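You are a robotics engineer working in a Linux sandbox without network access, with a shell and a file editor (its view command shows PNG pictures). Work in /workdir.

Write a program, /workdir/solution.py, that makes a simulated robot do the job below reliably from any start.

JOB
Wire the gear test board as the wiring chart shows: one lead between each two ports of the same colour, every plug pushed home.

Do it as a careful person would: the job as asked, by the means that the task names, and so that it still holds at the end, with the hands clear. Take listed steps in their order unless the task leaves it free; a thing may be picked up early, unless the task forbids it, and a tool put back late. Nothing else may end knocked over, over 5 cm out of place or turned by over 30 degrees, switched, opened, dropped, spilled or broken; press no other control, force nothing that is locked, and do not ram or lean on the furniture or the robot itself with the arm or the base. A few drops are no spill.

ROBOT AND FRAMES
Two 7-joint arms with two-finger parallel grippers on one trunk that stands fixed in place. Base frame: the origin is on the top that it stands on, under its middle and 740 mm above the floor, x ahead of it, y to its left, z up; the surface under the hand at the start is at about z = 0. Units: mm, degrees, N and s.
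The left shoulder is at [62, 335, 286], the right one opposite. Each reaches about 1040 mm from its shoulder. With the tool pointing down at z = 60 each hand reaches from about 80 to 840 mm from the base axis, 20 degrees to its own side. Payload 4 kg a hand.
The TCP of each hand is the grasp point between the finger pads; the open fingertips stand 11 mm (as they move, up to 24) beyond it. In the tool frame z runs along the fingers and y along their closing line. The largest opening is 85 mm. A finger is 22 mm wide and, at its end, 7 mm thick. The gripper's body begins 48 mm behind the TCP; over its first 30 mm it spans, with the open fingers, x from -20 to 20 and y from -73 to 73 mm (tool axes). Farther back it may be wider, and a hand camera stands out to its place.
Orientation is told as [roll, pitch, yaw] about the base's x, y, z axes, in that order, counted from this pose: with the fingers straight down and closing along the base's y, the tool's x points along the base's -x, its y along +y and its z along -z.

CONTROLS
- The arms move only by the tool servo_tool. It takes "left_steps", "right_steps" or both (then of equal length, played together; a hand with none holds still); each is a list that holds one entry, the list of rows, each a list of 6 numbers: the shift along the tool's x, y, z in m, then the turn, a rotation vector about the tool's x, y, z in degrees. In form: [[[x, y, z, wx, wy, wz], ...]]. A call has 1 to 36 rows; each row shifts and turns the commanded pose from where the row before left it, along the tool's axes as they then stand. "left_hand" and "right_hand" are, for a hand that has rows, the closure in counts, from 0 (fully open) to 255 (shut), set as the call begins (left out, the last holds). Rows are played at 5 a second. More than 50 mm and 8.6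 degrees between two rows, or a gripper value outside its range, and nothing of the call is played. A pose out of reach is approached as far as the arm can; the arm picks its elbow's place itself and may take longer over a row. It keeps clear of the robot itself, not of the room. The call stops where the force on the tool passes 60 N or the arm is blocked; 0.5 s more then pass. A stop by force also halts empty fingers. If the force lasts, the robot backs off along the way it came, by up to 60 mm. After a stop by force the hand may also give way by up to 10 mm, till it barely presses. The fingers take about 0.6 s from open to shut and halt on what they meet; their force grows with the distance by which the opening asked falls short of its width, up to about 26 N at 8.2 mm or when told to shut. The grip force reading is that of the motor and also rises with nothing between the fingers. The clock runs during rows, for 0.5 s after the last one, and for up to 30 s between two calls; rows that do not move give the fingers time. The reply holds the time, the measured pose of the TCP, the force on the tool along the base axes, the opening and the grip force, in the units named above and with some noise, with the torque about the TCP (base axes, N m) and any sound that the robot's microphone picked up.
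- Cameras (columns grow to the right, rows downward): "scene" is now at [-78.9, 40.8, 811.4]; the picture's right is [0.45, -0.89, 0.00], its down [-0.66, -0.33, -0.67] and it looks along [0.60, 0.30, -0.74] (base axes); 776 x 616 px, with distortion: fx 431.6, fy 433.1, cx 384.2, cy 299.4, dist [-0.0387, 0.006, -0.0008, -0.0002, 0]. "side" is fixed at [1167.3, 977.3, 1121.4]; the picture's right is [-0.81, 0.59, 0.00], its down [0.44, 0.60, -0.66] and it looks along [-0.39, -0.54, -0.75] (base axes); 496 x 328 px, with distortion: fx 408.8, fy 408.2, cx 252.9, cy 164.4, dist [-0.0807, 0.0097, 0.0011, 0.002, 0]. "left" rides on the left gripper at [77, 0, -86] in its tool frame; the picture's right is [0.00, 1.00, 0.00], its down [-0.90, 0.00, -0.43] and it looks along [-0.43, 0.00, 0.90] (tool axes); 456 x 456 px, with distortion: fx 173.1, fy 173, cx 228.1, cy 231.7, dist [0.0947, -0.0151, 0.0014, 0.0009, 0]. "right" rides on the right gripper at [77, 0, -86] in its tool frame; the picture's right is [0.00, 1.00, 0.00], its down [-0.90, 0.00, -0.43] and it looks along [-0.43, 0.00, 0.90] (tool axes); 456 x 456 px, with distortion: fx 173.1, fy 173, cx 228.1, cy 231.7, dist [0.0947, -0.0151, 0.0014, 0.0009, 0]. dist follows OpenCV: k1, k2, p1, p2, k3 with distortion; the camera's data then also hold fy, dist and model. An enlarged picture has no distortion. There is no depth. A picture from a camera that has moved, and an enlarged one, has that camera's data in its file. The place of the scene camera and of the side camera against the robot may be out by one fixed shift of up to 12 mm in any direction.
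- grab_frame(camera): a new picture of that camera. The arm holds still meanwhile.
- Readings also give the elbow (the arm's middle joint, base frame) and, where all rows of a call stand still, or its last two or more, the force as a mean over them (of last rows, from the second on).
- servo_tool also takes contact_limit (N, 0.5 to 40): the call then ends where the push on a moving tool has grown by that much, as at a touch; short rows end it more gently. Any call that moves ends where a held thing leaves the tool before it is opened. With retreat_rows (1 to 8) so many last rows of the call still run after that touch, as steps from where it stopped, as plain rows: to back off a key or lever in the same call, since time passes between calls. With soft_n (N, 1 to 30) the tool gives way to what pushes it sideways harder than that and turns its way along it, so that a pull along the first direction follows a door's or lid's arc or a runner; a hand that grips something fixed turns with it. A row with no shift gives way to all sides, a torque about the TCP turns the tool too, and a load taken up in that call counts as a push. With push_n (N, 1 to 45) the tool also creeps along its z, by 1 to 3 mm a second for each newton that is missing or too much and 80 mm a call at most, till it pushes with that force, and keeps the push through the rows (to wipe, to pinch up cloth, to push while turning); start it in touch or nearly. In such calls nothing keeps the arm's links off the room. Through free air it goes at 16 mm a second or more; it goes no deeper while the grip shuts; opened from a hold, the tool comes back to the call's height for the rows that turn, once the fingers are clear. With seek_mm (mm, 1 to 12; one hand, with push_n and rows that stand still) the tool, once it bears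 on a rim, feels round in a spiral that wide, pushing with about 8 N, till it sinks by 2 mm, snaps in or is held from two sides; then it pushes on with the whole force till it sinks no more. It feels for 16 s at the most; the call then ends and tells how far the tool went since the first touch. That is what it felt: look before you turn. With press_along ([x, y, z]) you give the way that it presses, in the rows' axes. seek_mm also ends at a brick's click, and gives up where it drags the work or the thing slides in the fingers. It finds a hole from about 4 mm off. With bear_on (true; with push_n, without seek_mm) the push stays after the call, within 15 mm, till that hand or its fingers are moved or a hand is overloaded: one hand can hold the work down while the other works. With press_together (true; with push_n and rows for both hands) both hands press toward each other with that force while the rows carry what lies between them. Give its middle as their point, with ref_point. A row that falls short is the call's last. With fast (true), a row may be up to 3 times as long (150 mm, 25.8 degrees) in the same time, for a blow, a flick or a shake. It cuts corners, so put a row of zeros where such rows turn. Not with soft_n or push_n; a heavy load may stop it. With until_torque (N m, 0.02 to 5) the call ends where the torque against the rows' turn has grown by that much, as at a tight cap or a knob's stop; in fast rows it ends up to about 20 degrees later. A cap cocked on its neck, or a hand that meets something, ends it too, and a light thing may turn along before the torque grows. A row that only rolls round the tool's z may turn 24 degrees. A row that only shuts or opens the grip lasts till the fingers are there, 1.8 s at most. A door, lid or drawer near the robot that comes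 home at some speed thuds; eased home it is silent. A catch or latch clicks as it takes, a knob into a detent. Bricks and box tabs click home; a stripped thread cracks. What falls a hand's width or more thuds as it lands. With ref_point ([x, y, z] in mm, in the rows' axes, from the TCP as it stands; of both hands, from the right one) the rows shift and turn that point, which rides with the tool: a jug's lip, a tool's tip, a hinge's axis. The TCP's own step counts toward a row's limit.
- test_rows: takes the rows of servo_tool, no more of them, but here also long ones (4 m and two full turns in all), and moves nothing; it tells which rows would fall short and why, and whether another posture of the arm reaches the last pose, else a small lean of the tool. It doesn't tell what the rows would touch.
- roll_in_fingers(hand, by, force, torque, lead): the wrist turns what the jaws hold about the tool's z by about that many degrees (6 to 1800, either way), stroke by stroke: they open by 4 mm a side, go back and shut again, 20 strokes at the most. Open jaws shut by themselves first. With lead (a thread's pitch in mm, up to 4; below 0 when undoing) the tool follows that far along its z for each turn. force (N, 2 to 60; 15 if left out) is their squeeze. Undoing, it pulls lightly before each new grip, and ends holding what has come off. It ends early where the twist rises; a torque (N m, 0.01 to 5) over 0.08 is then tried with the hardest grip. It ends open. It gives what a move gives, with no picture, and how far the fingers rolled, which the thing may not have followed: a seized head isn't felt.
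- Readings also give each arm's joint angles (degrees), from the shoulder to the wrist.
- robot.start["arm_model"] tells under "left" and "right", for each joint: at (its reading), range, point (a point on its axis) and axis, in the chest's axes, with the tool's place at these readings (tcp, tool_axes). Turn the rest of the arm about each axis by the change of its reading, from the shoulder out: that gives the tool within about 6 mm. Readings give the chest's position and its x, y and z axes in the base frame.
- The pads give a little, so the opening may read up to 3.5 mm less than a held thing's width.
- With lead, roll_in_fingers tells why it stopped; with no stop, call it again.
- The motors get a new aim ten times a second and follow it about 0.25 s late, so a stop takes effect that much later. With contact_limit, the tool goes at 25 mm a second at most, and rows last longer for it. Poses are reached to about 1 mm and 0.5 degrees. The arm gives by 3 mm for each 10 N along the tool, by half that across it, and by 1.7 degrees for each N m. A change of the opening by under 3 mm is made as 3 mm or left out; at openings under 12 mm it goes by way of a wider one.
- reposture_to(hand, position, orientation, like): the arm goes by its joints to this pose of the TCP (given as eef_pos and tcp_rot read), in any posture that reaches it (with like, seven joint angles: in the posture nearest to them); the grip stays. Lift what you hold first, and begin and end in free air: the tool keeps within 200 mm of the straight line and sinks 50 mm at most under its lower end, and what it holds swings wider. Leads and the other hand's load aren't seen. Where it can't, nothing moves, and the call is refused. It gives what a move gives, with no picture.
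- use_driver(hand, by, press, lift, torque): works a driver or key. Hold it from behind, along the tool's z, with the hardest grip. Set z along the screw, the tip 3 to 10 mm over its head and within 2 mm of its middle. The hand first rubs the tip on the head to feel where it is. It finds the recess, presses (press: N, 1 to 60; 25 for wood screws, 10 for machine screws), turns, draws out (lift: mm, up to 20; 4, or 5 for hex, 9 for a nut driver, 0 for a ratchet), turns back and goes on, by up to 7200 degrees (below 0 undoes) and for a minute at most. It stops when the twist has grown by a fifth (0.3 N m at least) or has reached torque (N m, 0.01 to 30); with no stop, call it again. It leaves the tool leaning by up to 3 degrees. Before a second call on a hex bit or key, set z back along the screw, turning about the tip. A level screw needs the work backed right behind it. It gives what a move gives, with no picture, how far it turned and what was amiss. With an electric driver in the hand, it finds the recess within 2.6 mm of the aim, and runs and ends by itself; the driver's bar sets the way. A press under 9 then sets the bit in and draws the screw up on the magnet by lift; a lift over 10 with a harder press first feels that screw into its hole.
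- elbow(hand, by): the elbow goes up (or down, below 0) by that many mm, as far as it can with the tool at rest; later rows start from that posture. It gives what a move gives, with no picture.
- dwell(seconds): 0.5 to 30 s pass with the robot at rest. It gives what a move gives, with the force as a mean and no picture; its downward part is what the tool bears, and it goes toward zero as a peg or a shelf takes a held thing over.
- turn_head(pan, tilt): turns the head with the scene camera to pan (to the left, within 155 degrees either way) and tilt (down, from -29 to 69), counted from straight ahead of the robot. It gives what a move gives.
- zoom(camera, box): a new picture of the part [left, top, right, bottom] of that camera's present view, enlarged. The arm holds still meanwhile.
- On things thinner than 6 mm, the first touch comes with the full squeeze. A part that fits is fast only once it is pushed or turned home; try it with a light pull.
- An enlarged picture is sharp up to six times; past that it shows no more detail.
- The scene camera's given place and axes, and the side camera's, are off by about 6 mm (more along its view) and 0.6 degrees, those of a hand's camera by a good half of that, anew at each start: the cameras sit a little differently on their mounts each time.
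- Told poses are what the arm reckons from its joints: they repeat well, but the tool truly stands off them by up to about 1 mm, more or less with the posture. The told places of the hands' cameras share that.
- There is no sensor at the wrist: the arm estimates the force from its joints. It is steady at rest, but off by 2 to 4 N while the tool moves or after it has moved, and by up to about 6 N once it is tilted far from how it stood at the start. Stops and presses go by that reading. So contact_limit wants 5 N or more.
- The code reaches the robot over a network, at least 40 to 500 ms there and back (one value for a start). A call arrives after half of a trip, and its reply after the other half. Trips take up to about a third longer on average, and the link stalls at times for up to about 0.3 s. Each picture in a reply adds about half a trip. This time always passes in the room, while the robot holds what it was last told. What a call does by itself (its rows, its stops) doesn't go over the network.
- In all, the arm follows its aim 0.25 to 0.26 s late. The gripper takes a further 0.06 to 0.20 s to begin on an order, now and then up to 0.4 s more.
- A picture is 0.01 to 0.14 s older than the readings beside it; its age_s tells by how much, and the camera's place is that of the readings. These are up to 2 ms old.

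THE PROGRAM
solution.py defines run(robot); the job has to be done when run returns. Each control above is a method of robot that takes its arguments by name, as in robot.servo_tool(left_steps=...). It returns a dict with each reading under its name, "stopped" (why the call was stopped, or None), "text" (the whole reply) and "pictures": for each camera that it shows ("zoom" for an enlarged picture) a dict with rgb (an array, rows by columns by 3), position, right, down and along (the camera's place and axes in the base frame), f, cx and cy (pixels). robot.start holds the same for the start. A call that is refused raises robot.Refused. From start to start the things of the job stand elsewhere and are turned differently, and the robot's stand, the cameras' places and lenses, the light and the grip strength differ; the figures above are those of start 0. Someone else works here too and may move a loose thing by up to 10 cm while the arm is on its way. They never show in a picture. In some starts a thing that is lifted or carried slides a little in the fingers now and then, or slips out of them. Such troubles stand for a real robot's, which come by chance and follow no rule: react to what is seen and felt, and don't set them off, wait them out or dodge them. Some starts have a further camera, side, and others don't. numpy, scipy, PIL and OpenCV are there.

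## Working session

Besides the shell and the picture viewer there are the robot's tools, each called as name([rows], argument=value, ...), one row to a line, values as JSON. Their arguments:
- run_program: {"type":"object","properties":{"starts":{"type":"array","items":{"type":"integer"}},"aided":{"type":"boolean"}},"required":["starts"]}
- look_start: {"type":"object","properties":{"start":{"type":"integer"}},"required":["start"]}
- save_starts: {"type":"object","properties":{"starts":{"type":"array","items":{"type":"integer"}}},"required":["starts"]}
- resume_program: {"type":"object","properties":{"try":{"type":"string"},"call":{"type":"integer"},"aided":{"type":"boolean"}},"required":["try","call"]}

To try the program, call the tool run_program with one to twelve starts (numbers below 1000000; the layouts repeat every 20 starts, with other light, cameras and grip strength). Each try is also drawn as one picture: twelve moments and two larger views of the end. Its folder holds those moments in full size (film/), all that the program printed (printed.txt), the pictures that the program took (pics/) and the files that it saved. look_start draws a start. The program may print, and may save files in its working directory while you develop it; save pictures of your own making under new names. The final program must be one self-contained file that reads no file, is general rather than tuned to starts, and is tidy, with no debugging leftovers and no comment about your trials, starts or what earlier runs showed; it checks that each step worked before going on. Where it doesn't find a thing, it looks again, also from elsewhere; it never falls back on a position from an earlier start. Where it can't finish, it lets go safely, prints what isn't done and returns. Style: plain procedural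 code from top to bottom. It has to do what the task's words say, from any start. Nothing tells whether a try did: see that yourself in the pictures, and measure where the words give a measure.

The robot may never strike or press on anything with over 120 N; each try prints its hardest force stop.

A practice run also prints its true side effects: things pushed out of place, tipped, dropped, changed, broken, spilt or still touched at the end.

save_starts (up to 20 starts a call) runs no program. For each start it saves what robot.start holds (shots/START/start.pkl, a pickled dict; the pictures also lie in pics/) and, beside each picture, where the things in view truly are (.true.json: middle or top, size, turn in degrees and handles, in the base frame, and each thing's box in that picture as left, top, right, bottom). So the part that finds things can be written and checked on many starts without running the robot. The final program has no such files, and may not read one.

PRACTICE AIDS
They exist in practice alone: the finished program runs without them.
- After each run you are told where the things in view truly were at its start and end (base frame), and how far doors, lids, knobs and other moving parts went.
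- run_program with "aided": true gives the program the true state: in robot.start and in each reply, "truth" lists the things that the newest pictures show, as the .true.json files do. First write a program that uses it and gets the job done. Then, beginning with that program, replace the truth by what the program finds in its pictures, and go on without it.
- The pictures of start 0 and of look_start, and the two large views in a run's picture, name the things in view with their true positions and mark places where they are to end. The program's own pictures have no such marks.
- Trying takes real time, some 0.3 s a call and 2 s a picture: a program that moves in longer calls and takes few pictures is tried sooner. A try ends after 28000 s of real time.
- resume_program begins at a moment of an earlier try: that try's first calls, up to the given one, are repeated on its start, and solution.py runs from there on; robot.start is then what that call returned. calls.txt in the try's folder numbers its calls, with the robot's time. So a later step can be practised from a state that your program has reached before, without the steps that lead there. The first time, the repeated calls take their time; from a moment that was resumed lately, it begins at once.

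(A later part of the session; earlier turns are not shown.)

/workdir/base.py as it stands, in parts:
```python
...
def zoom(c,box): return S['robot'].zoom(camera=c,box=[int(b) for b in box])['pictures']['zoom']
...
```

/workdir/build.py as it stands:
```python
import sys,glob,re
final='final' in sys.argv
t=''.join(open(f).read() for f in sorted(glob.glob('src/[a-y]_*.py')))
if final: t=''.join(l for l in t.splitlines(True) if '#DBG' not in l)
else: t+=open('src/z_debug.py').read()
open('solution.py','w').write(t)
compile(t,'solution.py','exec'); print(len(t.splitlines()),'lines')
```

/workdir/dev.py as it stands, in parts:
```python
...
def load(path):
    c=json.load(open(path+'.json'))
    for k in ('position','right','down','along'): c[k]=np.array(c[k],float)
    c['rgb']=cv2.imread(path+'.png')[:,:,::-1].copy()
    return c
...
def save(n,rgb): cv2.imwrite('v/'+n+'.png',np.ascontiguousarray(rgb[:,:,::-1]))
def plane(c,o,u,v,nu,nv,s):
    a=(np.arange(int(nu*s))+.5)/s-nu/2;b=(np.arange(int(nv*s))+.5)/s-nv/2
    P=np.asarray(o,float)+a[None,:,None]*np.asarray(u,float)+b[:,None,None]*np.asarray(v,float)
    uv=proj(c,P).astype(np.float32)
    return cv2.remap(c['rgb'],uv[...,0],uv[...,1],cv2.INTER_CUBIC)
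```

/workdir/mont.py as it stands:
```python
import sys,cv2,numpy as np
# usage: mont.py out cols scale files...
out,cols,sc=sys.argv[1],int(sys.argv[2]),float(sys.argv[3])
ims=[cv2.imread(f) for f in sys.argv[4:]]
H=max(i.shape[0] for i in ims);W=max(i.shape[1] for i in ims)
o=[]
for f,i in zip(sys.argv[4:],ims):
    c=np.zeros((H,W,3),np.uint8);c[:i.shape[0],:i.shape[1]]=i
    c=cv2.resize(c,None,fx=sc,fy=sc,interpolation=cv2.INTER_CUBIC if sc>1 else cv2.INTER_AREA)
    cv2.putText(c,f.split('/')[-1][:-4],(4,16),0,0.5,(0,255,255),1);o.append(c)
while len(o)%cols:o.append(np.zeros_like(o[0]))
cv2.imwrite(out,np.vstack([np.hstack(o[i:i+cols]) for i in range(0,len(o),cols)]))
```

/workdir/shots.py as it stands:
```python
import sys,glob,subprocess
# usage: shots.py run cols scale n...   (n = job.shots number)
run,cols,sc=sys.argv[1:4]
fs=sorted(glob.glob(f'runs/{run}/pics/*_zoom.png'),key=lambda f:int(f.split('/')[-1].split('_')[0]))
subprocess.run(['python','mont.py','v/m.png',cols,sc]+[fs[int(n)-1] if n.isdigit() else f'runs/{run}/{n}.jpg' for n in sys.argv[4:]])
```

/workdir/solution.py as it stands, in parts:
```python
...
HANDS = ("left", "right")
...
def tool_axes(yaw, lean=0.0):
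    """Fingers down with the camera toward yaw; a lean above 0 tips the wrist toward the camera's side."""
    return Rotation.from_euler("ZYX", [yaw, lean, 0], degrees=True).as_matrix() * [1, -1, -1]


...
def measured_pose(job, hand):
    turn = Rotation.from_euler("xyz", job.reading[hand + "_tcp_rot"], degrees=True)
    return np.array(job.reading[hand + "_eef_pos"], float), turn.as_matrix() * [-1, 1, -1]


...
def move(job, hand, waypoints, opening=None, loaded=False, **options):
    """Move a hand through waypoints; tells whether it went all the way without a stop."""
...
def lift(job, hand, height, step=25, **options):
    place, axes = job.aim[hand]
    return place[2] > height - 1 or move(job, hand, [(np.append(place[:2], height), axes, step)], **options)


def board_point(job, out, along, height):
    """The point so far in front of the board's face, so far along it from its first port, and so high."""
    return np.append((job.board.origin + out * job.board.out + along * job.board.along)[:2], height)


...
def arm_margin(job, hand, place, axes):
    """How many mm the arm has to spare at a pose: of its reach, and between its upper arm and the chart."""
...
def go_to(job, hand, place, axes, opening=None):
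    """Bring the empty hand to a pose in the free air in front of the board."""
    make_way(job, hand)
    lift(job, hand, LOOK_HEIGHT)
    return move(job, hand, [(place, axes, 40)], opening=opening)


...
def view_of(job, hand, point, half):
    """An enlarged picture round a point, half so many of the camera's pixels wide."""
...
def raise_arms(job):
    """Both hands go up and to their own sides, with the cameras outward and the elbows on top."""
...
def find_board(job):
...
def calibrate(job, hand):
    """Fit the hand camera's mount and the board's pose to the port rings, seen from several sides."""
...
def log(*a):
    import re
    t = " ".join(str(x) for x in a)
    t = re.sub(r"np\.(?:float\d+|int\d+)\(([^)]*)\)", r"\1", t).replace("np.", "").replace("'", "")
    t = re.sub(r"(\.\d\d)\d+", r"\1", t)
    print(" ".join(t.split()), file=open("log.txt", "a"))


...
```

```bash
cd /workdir && grep -n "" runs/010_start0/log.txt | awk -F: '{print}' | sed -n '/SURVEY 12 /,/SURVEY 14 /p' | sed -E 's/ q \[[^]]*\]//' | cut -c1-250 | head -90
```

```text
382:SURVEY 12 shot 79 t 545.5 plugs 5 seated 11 minlike 1.15 leads [(0, 1, -4), (2, 3, -3)] tails [(15, 4, [6.0, 40.0])] gaps [(0, 0.7), (1, 0.7), (2, 0.7), (3, 0.4), (4, 0.9), (5, 0.7), (6, 0.7), (7, 0.7), (12, 0.4), (13, 0.4), (14, 0.7)]
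383:wire 15 [647. 676. 6.] -53 {cost: -0.14, hand: left, flip: 0, lean: 0, direct: True_}
384:    l 550.7 12 goal [647.3, 675.9, 120.0] [647.6, 676.1, 120.6] [0.2, 0.2, 126.8] F [0.0, 0.5, 0.1] op 43.2 el [372.1, 533.8, 479.9] None []
385:close 80 [([-1.2, 2.1], -1, 1.45)]
386:    l 552.9 4 goal [649.0, 674.0, 65.8] [649.3, 674.6, 66.3] [0.1, 0.0, 126.0] F [-0.9, 2.0, 0.5] op 22.1 el [380.1, 538.1, 463.0] None []
387:    l 556.9 16 goal [649.0, 674.0, 19.8] [649.7, 674.1, 23.9] [0.0, 0.0, 126.0] F [-2.3, -0.4, 4.8] op 22.1 el [386.9, 541.9, 444.0] None []
388:    l 557.9 1 goal [649.0, 674.0, 25.0] [649.6, 674.0, 23.9] [0.0, 0.1, 125.9] F [0.9, -0.1, 3.4] op 22.1 el [386.0, 541.8, 444.8] None []
389:    l 559.8 3 goal [649.2, 674.0, 24.6] [648.8, 674.2, 24.3] [-0.1, 0.2, 125.9] F [-3.0, -0.8, 5.8] op 10.9 el [385.0, 543.3, 447.1] None []
390:take {cost: 0.0, point: array([649.00, 673.97, 5.5 ]), yaw: -54.17, station: 5, opening: 21.5, direct: True, over: 0.0, beside: False_} touch 0.1 floor 0.1 width 10.9
391:    l 565.6 14 goal [585.9, 638.6, 75.0] [586.5, 638.2, 72.3] [0.1, -0.1, 179.5] F [5.0, 2.0, -2.1] op 10.9 el [353.9, 495.2, 536.8] None []
392:    l 567.2 4 goal [585.9, 638.6, 48.8] [587.0, 638.1, 63.7] [-0.2, -0.5, 180.0] F [3.4, 0.7, -1.0] op 10.9 el [359.1, 495.0, 532.1] stopped in row 3 (left hand): the force on the tool changed by as much as was asked; the commanded pose now lies 
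393:    l 568.8 8 goal [655.1, 638.5, 75.0] [586.8, 637.4, 65.2] [0.1, -0.7, 179.8] F [0.8, 1.7, -1.3] op 10.9 el [359.1, 495.0, 532.1] stopped in row 2 (left hand): the force on the tool changed by as much as was asked; the commanded pose now lies o
394:    l 569.9 2 goal [586.8, 637.4, 65.8] [586.8, 637.3, 66.1] [0.1, -0.7, 179.8] F [0.4, 1.4, -1.5] op 10.9 el [358.1, 495.0, 533.0] None []
395:    l 573.9 16 goal [586.8, 637.4, 19.8] [587.3, 637.4, 24.2] [0.1, -0.7, 179.8] F [-1.8, -0.4, 1.3] op 10.9 el [370.0, 502.0, 512.0] stopped in row 16 (left hand): the force on the tool changed by as much as was asked; the commanded pose now lie
396:    l 575.5 3 goal [587.3, 637.4, 24.2] [587.4, 637.4, 24.1] [0.1, -0.7, 179.8] F [-1.5, -0.1, 0.8] op 18.7 el [370.0, 502.0, 512.0] None []
397:    l 577.4 5 goal [587.3, 637.4, 120.0] [587.2, 636.8, 120.2] [0.1, -0.7, 179.8] F [-0.6, 2.2, -0.5] op 18.5 el [344.1, 487.1, 553.9] None []
398:put down [650. 639. 6.] 0
399:wire 15 [650. 639. 6.] 0 {cost: -0.28, hand: left, flip: 0, lean: 0, direct: True_}
400:    l 578.6 2 goal [650.1, 638.5, 120.0] [649.4, 638.6, 120.1] [-0.1, -0.3, 179.8] F [0.8, 1.5, 1.0] op 42.4 el [382.1, 492.9, 503.2] None []
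401:close 81 []
402:    l 582.1 11 goal [649.8, 294.5, 345.0] [649.8, 293.6, 346.1] [-0.3, 8.3, -180.0] F [-0.3, 1.0, -0.1] op 84.0 el [291.9, 311.9, 637.0] None []
403:SURVEY 13 shot 84 t 582.1 plugs 5 seated 11 minlike 1.19 leads [(0, 2, -3), (1, 3, -3)] tails [(15, 4, [7.0, 40.0])] gaps [(0, 0.9), (1, 0.9), (2, 0.9), (3, 0.6), (4, 1.1), (5, 0.9), (6, 0.9), (7, 0.6), (12, 0.6), (13, 0.6), (14, 0.6)]
404:wire 15 [584. 637. 6.] -19 {cost: 3.48, hand: left, flip: 0, lean: 9, direct: False}
405:    l 587.5 11 goal [602.2, 630.9, 120.2] [602.4, 630.9, 119.3] [0.4, -9.0, 160.9] F [-0.1, 1.1, -0.2] op 42.9 el [377.8, 483.8, 514.1] None []
406:close 85 [([-2.1, 1.1], -2, 1.4)]
407:    l 589.6 4 goal [590.5, 635.0, 67.2] [590.1, 634.9, 66.4] [-0.2, -8.8, 159.1] F [0.5, 0.3, 0.1] op 21.6 el [380.1, 489.9, 507.2] None []
408:    l 593.8 16 goal [590.5, 635.0, 21.2] [590.6, 634.9, 25.2] [-0.1, -8.8, 159.1] F [-1.1, 0.6, 0.9] op 22.1 el [391.0, 494.9, 487.1] stopped in row 16 (left hand): the force on the tool changed by as much as was asked; the commanded pose now lie
409:    l 594.8 1 goal [590.5, 635.0, 25.7] [590.6, 634.9, 25.3] [0.3, -9.1, 159.1] F [-0.9, 1.6, 1.0] op 21.6 el [392.0, 495.1, 485.1] None []
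410:    l 596.5 3 goal [590.5, 635.0, 25.6] [590.7, 635.0, 25.5] [0.2, -9.1, 159.0] F [-0.3, 2.2, 1.2] op 10.9 el [392.0, 495.1, 485.1] None []
411:take {cost: 3.0, point: array([587.01, 636.34, 5.5 ]), yaw: -20.84, station: 5, opening: 21.5, direct: False, over: 0.0, beside: False_} touch -0.0 floor 0.1 width 10.9
412:    l 600.7 9 goal [618.8, 638.6, 75.0] [618.8, 638.5, 75.3] [0.0, -9.2, -179.9] F [1.0, 0.0, -0.5] op 10.9 el [401.1, 497.0, 466.9] None []
413:    l 601.9 2 goal [618.8, 638.6, 67.2] [618.9, 638.6, 66.6] [0.0, -9.2, -179.9] F [1.9, 0.4, -2.0] op 10.9 el [403.1, 498.1, 463.0] None []
414:    l 606.0 16 goal [618.8, 638.6, 21.2] [619.0, 638.7, 25.6] [-0.1, -8.9, -179.9] F [0.8, 0.4, -0.1] op 10.9 el [409.1, 500.1, 448.0] stopped in row 16 (left hand): the force on the tool changed by as much as was asked; the commanded pose now li
415:    l 607.5 3 goal [619.0, 638.7, 25.6] [619.0, 638.7, 25.5] [-0.1, -8.9, -179.9] F [1.0, 0.4, -0.7] op 18.7 el [409.1, 500.1, 448.0] None []
416:    l 609.3 5 goal [619.0, 638.7, 120.0] [618.3, 638.5, 120.3] [-0.2, -8.8, -179.9] F [2.2, 0.9, 0.0] op 18.7 el [391.8, 494.0, 485.1] None []
417:put down [610. 639. 6.] 0
418:wire 15 [610. 639. 6.] 0 {cost: -0.88, hand: left, flip: 0, lean: 0, direct: True_}
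419:    l 610.6 2 goal [610.1, 638.6, 120.0] [609.7, 638.4, 120.6] [-0.1, -0.1, 179.9] F [-0.3, 0.5, -0.8] op 42.9 el [354.1, 491.9, 539.0] None []
420:close 86 [([-0.7, 1.8], -28, 1.46)]
421:    l 613.3 7 goal [613.8, 638.0, 65.8] [613.9, 637.7, 65.8] [0.0, 0.0, 152.1] F [0.4, 0.6, 1.1] op 22.1 el [360.9, 513.0, 515.1] None []
422:    l 617.7 16 goal [613.8, 638.0, 19.8] [614.0, 637.8, 24.0] [0.0, 0.0, 152.1] F [0.7, 0.9, 1.3] op 21.6 el [372.1, 519.8, 495.3] stopped in row 16 (left hand): the force on the tool changed by as much as was asked; the commanded pose now lies o
423:    l 618.7 1 goal [613.8, 638.0, 25.1] [614.2, 637.7, 24.7] [0.0, 0.1, 152.1] F [1.2, -0.1, 0.8] op 22.1 el [371.9, 519.0, 496.0] None []
424:    l 620.4 3 goal [613.9, 637.9, 24.9] [614.2, 637.8, 24.8] [0.0, 0.1, 151.6] F [1.2, -0.2, 1.0] op 10.9 el [370.7, 520.0, 495.8] None []
425:take {cost: 0.0, point: array([613.76, 637.99, 5.5 ]), yaw: -28.03, station: 5, opening: 21.5, direct: True, over: 0.0, beside: False_} touch 0.2 floor 0.2 width 10.9
426:    l 624.5 11 goal [586.7, 638.6, 75.0] [586.2, 638.7, 75.5] [0.2, 0.2, 179.5] F [0.2, 0.9, -1.2] op 10.9 el [349.9, 499.1, 539.0] None []
427:    l 626.5 5 goal [586.7, 638.6, 49.3] [586.7, 638.7, 49.2] [0.1, -0.5, 180.0] F [4.6, -0.1, 1.1] op 10.9 el [359.8, 502.1, 524.8] None []
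428:shot 87 [-5.5 0. 19.1]
429:held [ 0.6 0. 0.19 0.08 -6.1 4.3 ]
430:hole [-0.4 0.1] 1.23
431:    l 628.1 2 goal [580.7, 637.3, 49.3] [584.6, 637.5, 48.0] [0.5, -1.7, 179.5] F [15.9, 3.7, -2.7] op 10.9 el [363.0, 503.2, 521.1] None []
432:    l 629.1 1 goal [582.8, 637.3, 49.2] [585.6, 637.8, 48.4] [0.6, -1.2, 179.7] F [24.6, 7.9, -7.8] op 10.9 el [362.1, 503.0, 521.9] None []
433:    l 630.1 1 goal [580.3, 637.6, 48.2] [584.2, 637.2, 47.9] [0.6, -2.0, 179.2] F [26.0, 8.1, -7.8] op 10.9 el [364.0, 502.9, 520.0] None []
434:    l 631.1 1 goal [577.8, 638.1, 47.6] [582.9, 637.2, 47.1] [0.7, -2.7, 179.2] F [29.5, 8.6, -10.0] op 10.9 el [365.9, 503.1, 518.0] None []
435:    l 632.1 1 goal [575.3, 638.6, 46.8] [582.4, 637.4, 46.8] [0.6, -3.0, 179.2] F [31.8, 7.2, -8.3] op 10.9 el [366.0, 501.9, 517.0] None []
436:    l 633.0 1 goal [572.8, 639.0, 46.5] [581.4, 637.6, 46.5] [0.4, -3.6, 179.3] F [33.9, 7.8, -9.3] op 10.9 el [367.8, 500.9, 516.0] None []
437:    l 634.0 1 goal [570.3, 639.4, 46.5] [581.6, 638.0, 46.6] [0.2, -3.5, 179.4] F [34.8, 7.0, -8.0] op 10.9 el [367.8, 500.9, 516.0] None []
438:    l 635.0 1 goal [567.8, 639.4, 46.5] [581.8, 638.4, 46.9] [-0.1, -3.4, 179.4] F [36.4, 6.3, -8.7] op 10.9 el [368.0, 500.0, 517.0] None []
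439:    l 635.9 1 goal [565.3, 639.3, 46.4] [581.9, 638.9, 46.9] [-0.3, -3.3, 179.4] F [37.6, 5.9, -9.0] op 10.9 el [368.0, 498.9, 518.1] None []
440:    l 636.9 1 goal [562.8, 639.3, 46.3] [581.2, 640.4, 46.6] [-1.2, -3.5, 179.4] F [42.4, 7.4, 5.1] op 10.9 el [368.9, 495.9, 518.2] None []
441:    l 637.9 1 goal [560.3, 639.3, 46.9] [579.5, 640.4, 45.8] [-1.3, -4.6, 179.1] F [46.2, 8.2, 11.5] op 10.9 el [371.9, 495.0, 515.1] None []
442:    l 638.9 1 goal [557.8, 639.5, 48.4] [579.2, 641.6, 45.4] [-1.9, -4.8, 179.3] F [51.3, 11.1, 19.1] op 10.9 el [373.1, 493.0, 515.0] None []
443:    l 639.8 1 goal [555.3, 639.5, 50.1] [579.1, 640.8, 44.2] [-1.9, -4.8, 179.3] F [47.5, 8.4, 3.0] op 10.9 el [373.1, 493.0, 515.0] None []
444:    l 640.8 1 goal [552.8, 639.5, 50.2] [579.1, 642.8, 44.1] [-3.0, -4.8, 179.5] F [53.1, 10.8, 22.2] op 10.9 el [374.1, 489.0, 516.1] None []
445:    l 641.9 1 goal [550.3, 639.5, 50.0] [577.3, 644.7, 42.6] [-3.3, -5.6, 179.6] F [4.2, 4.7, -0.1] op 10.9 el [376.0, 488.9, 513.0] stopped in row 1 (left hand): the force on the tool passed its limit at 61 N (the readings are from after the sto
446:push short [0. 2. 2.] 16.4:9(4,-5) 15.0:10(4,-5) 13.7:14(5,-7) 13.2:16(4,-6) 12.2:18(4,-7) 12.4:19(3,-5) 12.6:20(3,-6) 12.7:22(2,-6) 12.0:26(4,8) 10.3:30(4,14) 10.0:35(7,22) 9.9:32(5,6) 9.9:37(7,25)
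447:    l 643.2 2 goal [577.3, 644.7, 42.6] [585.7, 638.8, 45.3] [-0.7, -1.1, 179.9] F [16.8, 0.2, 0.2] op 10.9 el [363.0, 499.0, 523.1] None ['stops so far: 1, the hardest at 61 N']
448:    l 645.7 3 goal [577.3, 644.7, 42.6] [585.5, 638.4, 45.5] [-0.7, -1.2, 179.9] F [0.3, 0.9, -0.6] op 18.7 el [364.0, 499.2, 523.0] None ['stops so far: 1, the hardest at 61 N']
449:    l 647.3 4 goal [577.3, 644.7, 120.0] [578.0, 642.7, 120.3] [0.0, 0.7, 179.8] F [0.2, -0.3, -0.1] op 18.7 el [331.1, 494.1, 563.0] None ['stops so far: 1, the hardest at 61 N']
450:    l 648.8 1 goal [585.1, 638.6, 120.0] [584.7, 638.0, 120.4] [0.0, 0.8, 179.8] F [-0.3, 0.8, -0.1] op 42.9 el [335.0, 492.1, 560.1] None ['stops so far: 1, the hardest at 61 N']
451:check 15 88 None
452:    l 652.1 11 goal [649.8, 294.5, 345.0] [649.4, 294.0, 345.0] [-0.2, 7.9, 180.0] F [0.9, 1.2, 1.0] op 83.7 el [294.1, 316.9, 634.9] None ['stops so far: 1, the hardest at 61 N']
453:SURVEY 14 shot 91 t 652.1 plugs 5 seated 11 minlike 1.2 leads [(0, 1, -3), (2, 3, -3)] tails [(15, 4, [8.0, 40.0])] gaps [(0, 0.6), (1, 0.9), (2, 0.6), (3, 0.6), (4, 0.6), (5, 0.6), (6, 0.9), (7, 0.6), (12, 0.9), (13, 0.9), (14, 0.9)]
```

```bash
cd /workdir && python shots.py 010_start0 3 0.6 s12 s13 s14 80 87 88; ls runs/010_start0 | head -30; ls runs/010_start0/film
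```

```text
c014.jpg
c020.jpg
c026.jpg
c032.jpg
c038.jpg
c044.jpg
c050.jpg
c056.jpg
c062.jpg
c068.jpg
c074.jpg
c080.jpg
c081.jpg
c085.jpg
c086.jpg
c092.jpg
c093.jpg
c094.jpg
c095.jpg
c099.jpg
c100.jpg
c101.jpg
c102.jpg
c106.jpg
c107.jpg
c108.jpg
c109.jpg
c113.jpg
c114.jpg
c115.jpg
00_0s.png
01_56s.png
02_107s.png
03_156s.png
04_244s.png
05_381s.png
06_588s.png
07_764s.png
08_945s.png
09_1104s.png
10_1364s.png
11_1638s.png
```

View /workdir/v/m.png

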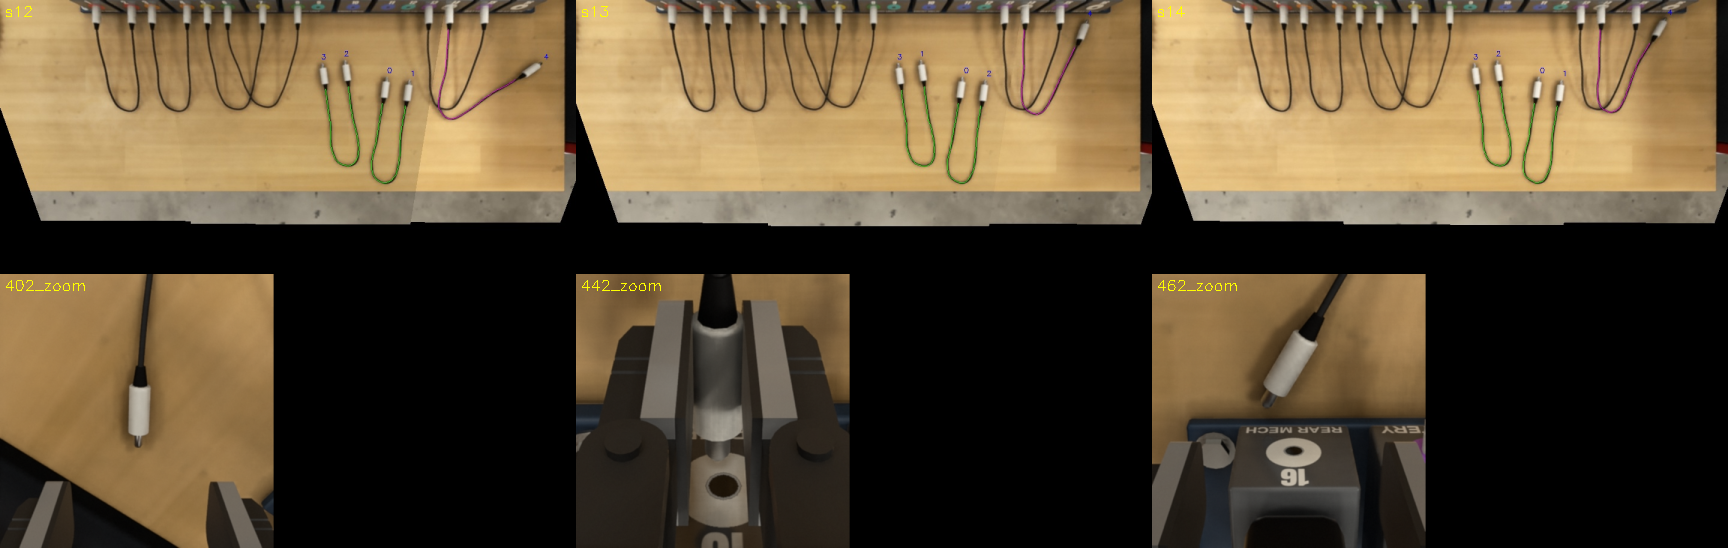

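```bash
cd /workdir && python - <<'E'
import json
t=json.load(open('shots/0/pics/000_scene.true.json')) if __import__('os').path.exists('shots/0/pics/000_scene.true.json') else None
print(json.dumps(t)[:2500])
E
ls shots/0 shots/0/pics; ls runs/010_start0 | grep -v jpg
```

```text
{"time_s": 0.0, "things": [{"name": "gear lead", "centre": [735.0, -34.0, 2.0], "corners": [[792.0, -20.0, 2.0], [664.0, -14.0, 5.0], [663.0, -52.0, 5.0], [788.0, -51.0, 2.0]], "top_z": 5.0, "box": [548, 292, 575, 330]}, {"name": "white plug", "centre": [643.0, -52.0, 6.0], "size": [11.0, 11.0, 46.0], "yaw": 89.0, "tilt": 90, "foot_top_z": [0.0, 11.0], "box": [559, 330, 566, 344]}, {"name": "white plug", "centre": [643.0, -13.0, 6.0], "size": [11.0, 11.0, 46.0], "yaw": 89.0, "tilt": 90, "foot_top_z": [0.0, 11.0], "box": [542, 324, 550, 338]}, {"name": "gear lead", "centre": [691.0, 133.0, 2.0], "corners": [[744.0, 147.0, 2.0], [731.0, 176.0, 2.0], [620.0, 112.0, 5.0], [640.0, 79.0, 5.0]], "top_z": 5.0, "box": [480, 280, 508, 319]}, {"name": "white plug", "centre": [622.0, 67.0, 6.0], "size": [11.0, 11.0, 46.0], "yaw": 122.0, "tilt": 90, "foot_top_z": [0.0, 11.0], "box": [506, 318, 514, 333]}, {"name": "white plug", "centre": [603.0, 101.0, 6.0], "size": [11.0, 11.0, 46.0], "yaw": 122.0, "tilt": 90, "foot_top_z": [0.0, 11.0], "box": [491, 319, 499, 335]}, {"name": "gear lead", "centre": [738.0, 180.0, 3.0], "corners": [[797.0, 189.0, 2.0], [666.0, 203.0, 5.0], [666.0, 166.0, 6.0], [790.0, 161.0, 4.0]], "top_z": 6.0, "box": [463, 265, 494, 299]}, {"name": "white plug", "centre": [645.0, 166.0, 6.0], "size": [11.0, 11.0, 46.0], "yaw": 89.0, "tilt": 89, "foot_top_z": [-1.0, 13.0], "box": [470, 299, 478, 312]}, {"name": "white plug", "centre": [646.0, 204.0, 5.0], "size": [11.0, 11.0, 46.0], "yaw":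 86.0, "tilt": 90, "foot_top_z": [-1.0, 12.0], "box": [455, 294, 464, 306]}, {"name": "gear lead", "centre": [691.0, 272.0, 2.0], "corners": [[748.0, 285.0, 2.0], [620.0, 294.0, 5.0], [619.0, 256.0, 5.0], [744.0, 254.0, 2.0]], "top_z": 5.0, "box": [423, 265, 455, 300]}, {"name": "white plug", "centre": [598.0, 257.0, 6.0], "size": [11.0, 11.0, 46.0], "yaw": 88.0, "tilt": 90, "foot_top_z": [0.0, 11.0], "box": [431, 299, 438, 306]}, {"name": "white plug", "centre": [599.0, 295.0, 6.0], "size": [11.0, 11.0, 46.0], "yaw": 88.0, "tilt": 90, "foot_top_z": [0.0, 11.0], "box": [415, 294, 424, 304]}, {"name": "gear lead", "centre": [745.0, 365.0, 2.0], "corners": [[802.0, 359.0, 2.0], [799.0, 388.0, 2.0], [671.0, 373.0, 5.0], [677.0, 336.0, 5.0]], "top_z": 5.0, "box": [403, 243, 429, 275]}, {"name": "white plug", "centre": [656.0, 333.0, 6.0], "size": [11.0, 11.0, 46.0], "yaw": 98.0, "tilt": 90, "foot_top_z": [0.0, 11.0], "box": [411, 275, 418, 288]}, {"name": "white plug", "c
shots/0:
pics
start.pkl

shots/0/pics:
000_left.json
000_left.png
000_left.true.json
000_right.json
000_right.png
000_right.true.json
000_scene.json
000_scene.png
000_scene.true.json
000_side.json
000_side.png
000_side.true.json
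calls.txt
film
film.png
log.txt
pics
printed.txt
solution.py
```

```bash
cd /workdir && python - <<'E'
import cv2,glob
for f in sorted(glob.glob('runs/010_start0/film/*.png')): print(f, cv2.imread(f).shape)
E
python mont.py v/m.png 2 1.3 runs/010_start0/film/06_588s.png runs/010_start0/film/07_764s.png runs/010_start0/film/08_945s.png runs/010_start0/film/09_1104s.png
```

```text
runs/010_start0/film/00_0s.png (400, 640, 3)
runs/010_start0/film/01_56s.png (400, 640, 3)
runs/010_start0/film/02_107s.png (400, 640, 3)
runs/010_start0/film/03_156s.png (400, 640, 3)
runs/010_start0/film/04_244s.png (400, 640, 3)
runs/010_start0/film/05_381s.png (400, 640, 3)
runs/010_start0/film/06_588s.png (400, 640, 3)
runs/010_start0/film/07_764s.png (400, 640, 3)
runs/010_start0/film/08_945s.png (400, 640, 3)
runs/010_start0/film/09_1104s.png (400, 640, 3)
runs/010_start0/film/10_1364s.png (400, 640, 3)
runs/010_start0/film/11_1638s.png (400, 640, 3)
```

View /workdir/v/m.png

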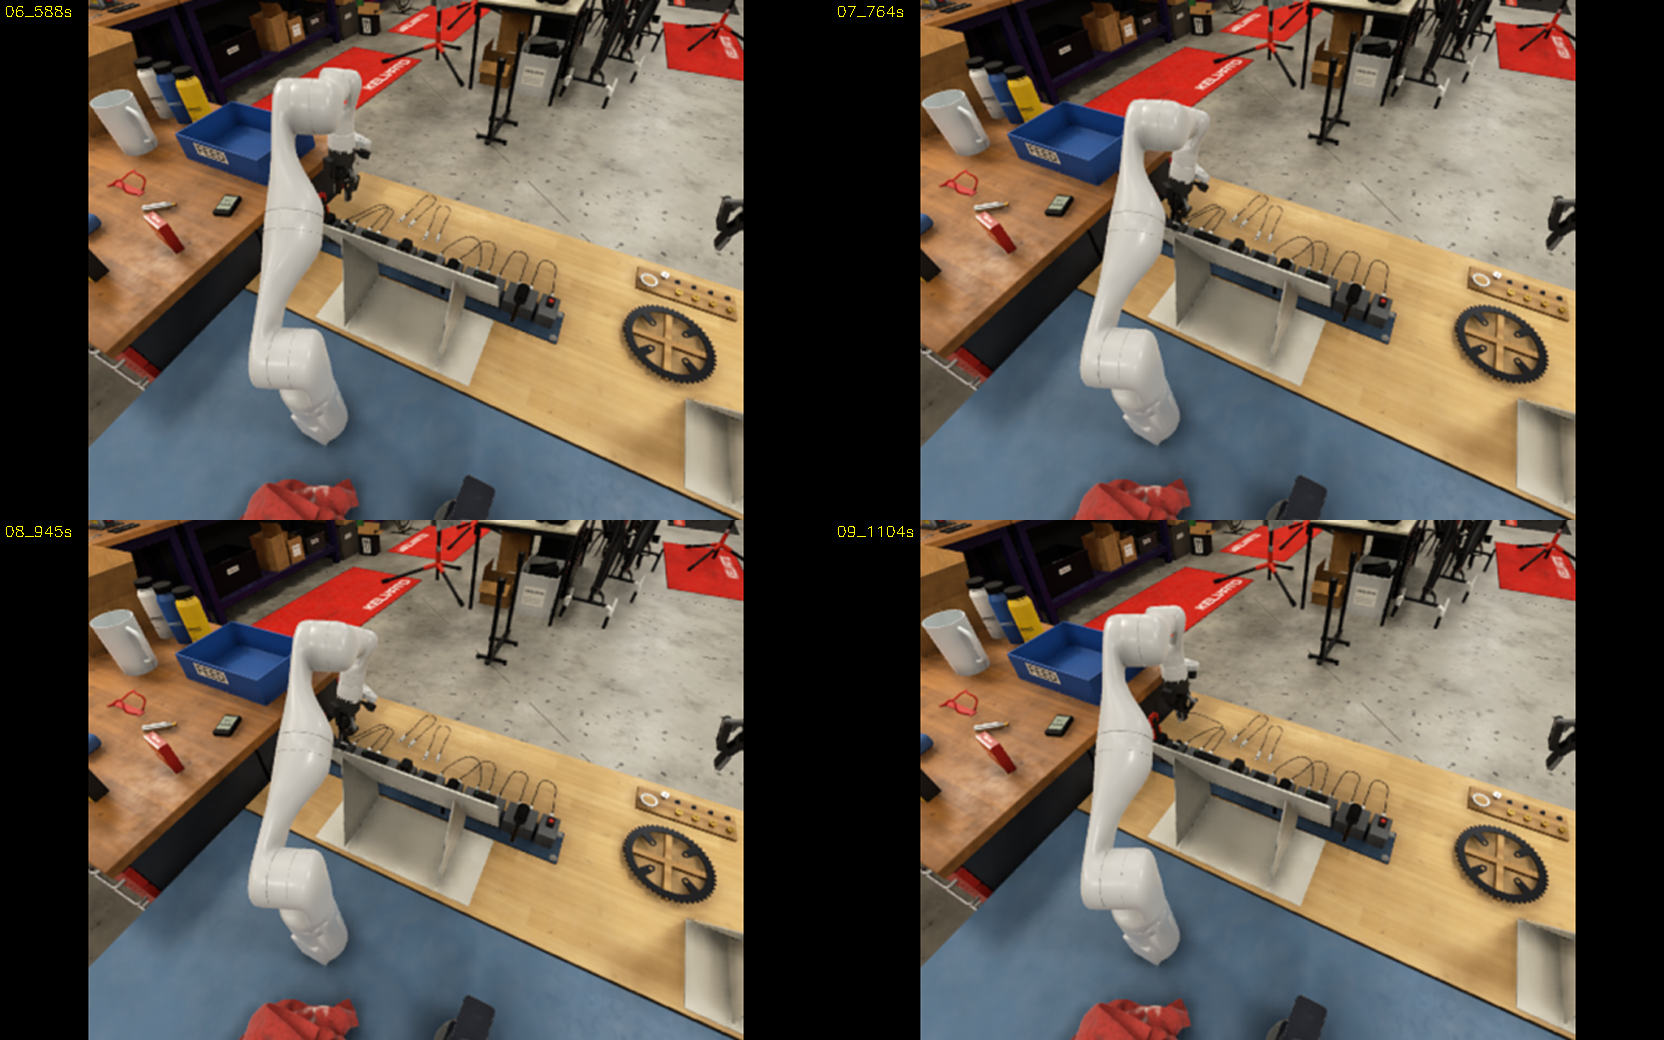

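```bash
cd /workdir && python shots.py 010_start0 3 0.8 2 3 4 13 88 85; ls runs/010_start0/pics | head; python - <<'E'
import cv2,glob
fs=sorted(glob.glob('/workdir/runs/010_start0/pics/*_zoom.png'),key=lambda f:int(f.split('/')[-1].split('_')[0]))
for n in (2,3,4,13,88,85): print(n,fs[n-1],cv2.imread(fs[n-1]).shape)
E
```

```text
000_left.json
000_left.png
000_right.json
000_right.png
000_scene.json
000_scene.png
000_side.json
000_side.png
008_zoom.json
008_zoom.png
2 /workdir/runs/010_start0/pics/009_zoom.png (456, 456, 3)
3 /workdir/runs/010_start0/pics/012_zoom.png (456, 456, 3)
4 /workdir/runs/010_start0/pics/014_zoom.png (456, 456, 3)
13 /workdir/runs/010_start0/pics/039_zoom.png (456, 456, 3)
88 /workdir/runs/010_start0/pics/462_zoom.png (456, 456, 3)
85 /workdir/runs/010_start0/pics/423_zoom.png (456, 456, 3)
```

View /workdir/v/m.png

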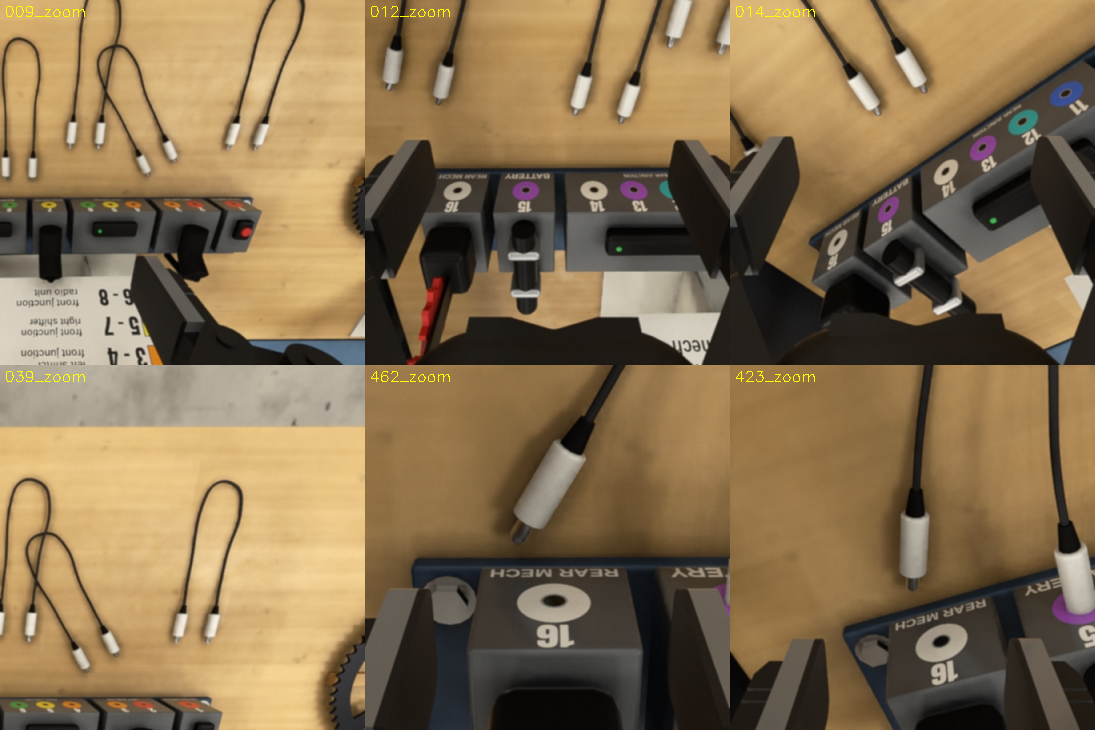

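```bash
cd /workdir
python - <<'E'
t=open('/workdir/build.py').read()
t=t.replace("open('solution.py','w')","for a in sys.argv:\n    if a.startswith('exp='): t+='\\n\\n'+open(a[4:]).read()\nopen('solution.py','w')")
open('/workdir/build.py','w').write(t)
E
mkdir -p exp; cat > exp/mech.py <<'E'
def run(robot):
    job = SimpleNamespace(robot=robot, reading=robot.start, aim={}, working="left", board=None, board_for={},
                          mount={hand: np.zeros(6) for hand in HANDS}, table_height={hand: 0.0 for hand in HANDS},
                          seated=set(), unseated=set(), leads=[], setbacks=[], bad_grips=[], poor_surveys=0, shots=0)
    raise_arms(job)
    find_board(job); calibrate(job, "left")
    mech = board_point(job, -30, 664, 110)
    for out, along, h, yaw, lean in ((20, 500, 170, -90, 35), (60, 540, 150, -70, 35), (120, 664, 170, 0, 0), (60,600,230,-30,0)):
        place, axes = board_point(job, out, along, h), tool_axes(yaw, lean)
        log("margin", arm_margin(job, "left", place, axes))
        go_to(job, "left", place, axes, opening=90)
        view_of(job, "left", mech, 110)
    go_to(job, "left", board_point(job, 60, 664, 120), tool_axes(0), opening=11)
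    move(job, "left", [(board_point(job, 45, 664, 49), tool_axes(0), 10)])
    # the right hand looks along the board at the left one
    job.aim["right"] = measured_pose(job, "right")
    move(job, "right", [(board_point(job, 40, 60, 300), tool_axes(-90, 0), 40), (board_point(job, 40, 330, 230), tool_axes(-90, 45), 30)])
    view_of(job, "right", board_point(job, 10, 664, 130), 45)
    robot.zoom(camera="side", box=[250, 100, 400, 200])
    robot.grab_frame(camera="side")
    move(job, "right", [(board_point(job, 40, 60, 300), tool_axes(-90, 0), 40)])
    lift(job, "left", 200)
E
python build.py exp=exp/mech.py
```

```text
1121 lines
```

run_program(starts=[0])

```text
start 0: the program ran to its end; ended at 66 s after 34 calls; force stops 0; side effects: none; picture: runs/011_start0/film.png
truly, at the start (base frame, mm): gear lead middle [735.0, -34.0, 2.0]; white plug middle [643.0, -52.0, 6.0], turned 89.0 degrees; white plug middle [643.0, -13.0, 6.0], turned 89.0 degrees; gear lead middle [691.0, 133.0, 2.0]; white plug middle [622.0, 67.0, 6.0], turned 122.0 degrees; white plug middle [603.0, 101.0, 6.0], turned 122.0 degrees; gear lead middle [738.0, 180.0, 3.0]; white plug middle [645.0, 166.0, 6.0], turned 89.0 degrees; white plug middle [646.0, 204.0, 5.0], turned 86.0 degrees; gear lead middle [691.0, 272.0, 2.0]; white plug middle [598.0, 257.0, 6.0], turned 88.0 degrees; white plug middle [599.0, 295.0, 6.0], turned 88.0 degrees; gear lead middle [745.0, 365.0, 2.0]; white plug middle [656.0, 333.0, 6.0], turned 98.0 degrees; white plug middle [651.0, 370.0, 6.0], turned 98.0 degrees; gear lead middle [773.0, 441.0, 2.0]
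truly, at the end (base frame, mm): gear lead middle [735.0, -34.0, 2.0]; white plug middle [643.0, -52.0, 6.0], turned 89.0 degrees; white plug middle [643.0, -13.0, 6.0], turned 89.0 degrees; gear lead middle [691.0, 133.0, 2.0]; white plug middle [622.0, 67.0, 6.0], turned 122.0 degrees; white plug middle [603.0, 101.0, 6.0], turned 122.0 degrees; gear lead middle [738.0, 180.0, 3.0]; white plug middle [645.0, 166.0, 6.0], turned 89.0 degrees; white plug middle [646.0, 204.0, 5.0], turned 86.0 degrees; gear lead middle [691.0, 272.0, 2.0]; white plug middle [598.0, 257.0, 6.0], turned 88.0 degrees; white plug middle [599.0, 295.0, 6.0], turned 88.0 degrees; gear lead middle [745.0, 365.0, 2.0]; white plug middle [656.0, 333.0, 6.0], turned 98.0 degrees; white plug middle [651.0, 370.0, 6.0], turned 98.0 degrees; gear lead middle [773.0, 441.0, 2.0]
```

```bash
cd /workdir && ls runs/011_start0/pics/*.png | tail -9; python shots.py 011_start0 3 1.1 8 9 10 11 12 13; grep -v "^    " runs/011_start0/log.txt; tail -7 runs/011_start0/log.txt | cut -c1-200
```

```text
runs/011_start0/pics/019_zoom.png
runs/011_start0/pics/021_zoom.png
runs/011_start0/pics/026_zoom.png
runs/011_start0/pics/028_zoom.png
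runs/011_start0/pics/031_zoom.png
runs/011_start0/pics/033_zoom.png
runs/011_start0/pics/039_zoom.png
runs/011_start0/pics/040_zoom.png
runs/011_start0/pics/041_side.png
calib left 24 [12, 13, 14, 15, 10, 11, 12, 13, 14, 15, 6, 7, 8, 9, 10, 11, 12, 6, 7, 8, 9, 4, 5, 6] [ 0.28 0.11 0.06 -1.4 2.71 3.98 550.3 -25.44 30.01 0.04] rms 0.08
margin 101.88
margin 54.52
margin 9.56
margin 66.53
margin 66.53
    l 50.6 4 goal [609.8, 574.6, 230.0] [608.8, 574.3, 229.7] [-0.4, 0.2, 150.0] F [1.4, 2.0, -1.3] op 85.3 q [-28.0, 43.8, -9.0, 56.1, 6.4, 80.1, 50.4] el [314.0, 471.1, 589.8] None []
    l 52.6 4 goal [609.8, 638.6, 120.0] [610.6, 639.0, 121.0] [0.1, 0.1, 179.9] F [0.2, 0.9, 0.2] op 11.7 q [-30.3, 53.1, -1.9, 57.1, 1.5, 69.8, 28.7] el [348.0, 504.2, 539.0] None []
    l 55.1 8 goal [594.8, 638.6, 49.0] [594.6, 638.4, 48.4] [0.1, 0.1, 179.9] F [0.9, -0.1, -0.5] op 11.7 q [-31.0, 56.0, -1.8, 65.4, 1.7, 58.6, 29.2] el [355.9, 514.0, 520.8] None []
    r 60.4 22 goal [590.0, 304.6, 230.0] [592.9, 303.5, 227.6] [-0.3, -44.6, 90.0] F [-1.6, 0.1, 0.6] op 85.3 q [36.4, 60.3, -5.4, 38.6, -35.4, 56.3, -114.4] el [356.9, -117.9, 495.0] None []
    r 64.0 7 goal [590.3, 34.6, 300.0] [590.5, 34.0, 299.2] [0.1, -0.3, 89.9] F [-2.5, 1.3, -1.0] op 85.3 q [36.8, 53.0, 13.0, 24.2, -10.9, 103.2, -121.6] el [333.0, -132.9, 538.0] None []
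    l 66.1 7 goal [594.7, 638.5, 200.0] [594.7, 638.9, 199.7] [0.1, 0.1, 179.9] F [0.6, 0.2, -1.5] op 11.7 q [-30.9, 47.3, -1.9, 54.1, 1.3, 78.6, 29.5] el [322.1, 493.8, 571.0] None []
```

View /workdir/v/m.png

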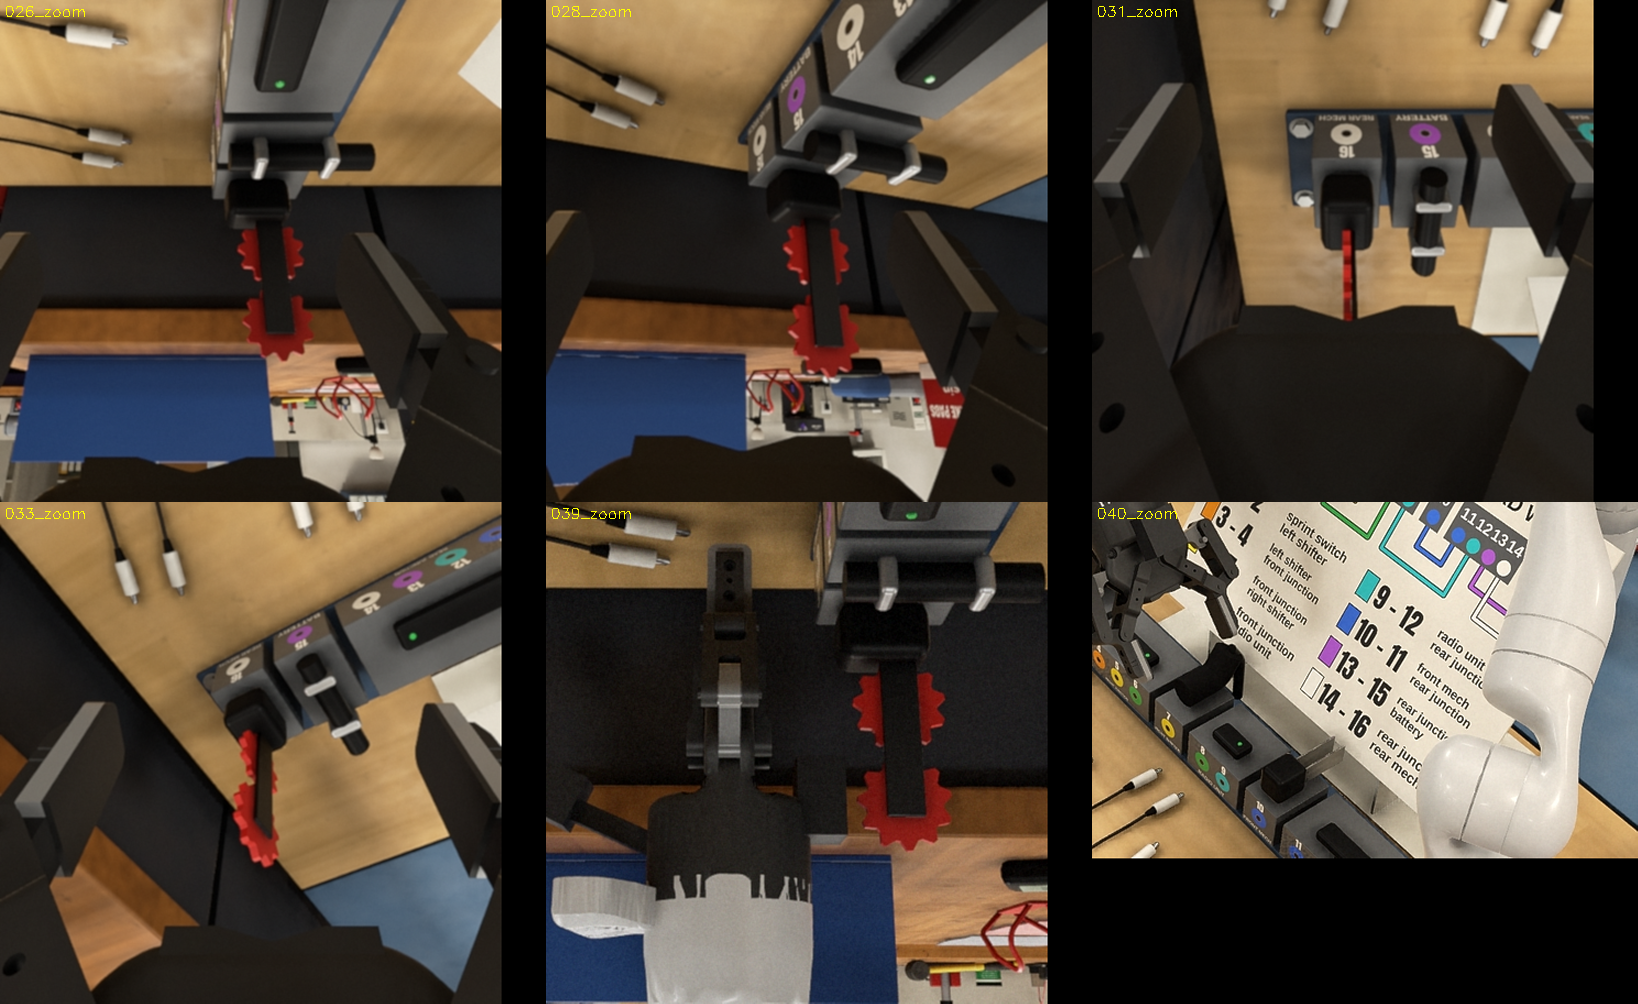

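```bash
cd /workdir && python - <<'E'
from dev import *
c=load('runs/011_start0/pics/039_zoom')
s=3.5
im=plane(c,[570,638.6,130],[1,0,0],[0,0,-1],260,280,s).astype(float)
im=(255*(im/255)**0.55).astype(np.uint8).copy()
for x in range(450,700,10):
    u=int((x-570+130)*s); cv2.line(im,(u,0),(u,8 if x%50 else 1000),(0,255,255),1)
    if x%50==0: cv2.putText(im,str(x),(u+2,24),0,.5,(255,255,0))
for z in range(0,270,10):
    v=int((130-z+140)*s); cv2.line(im,(0,v),(8 if z%50 else 1000,v),(0,255,255),1)
    if z%50==0: cv2.putText(im,str(z),(10,v-2),0,.5,(255,255,0))
save('m',im); print(c['position'])
E
```

```text
[592.1 187.5 234.2]
```

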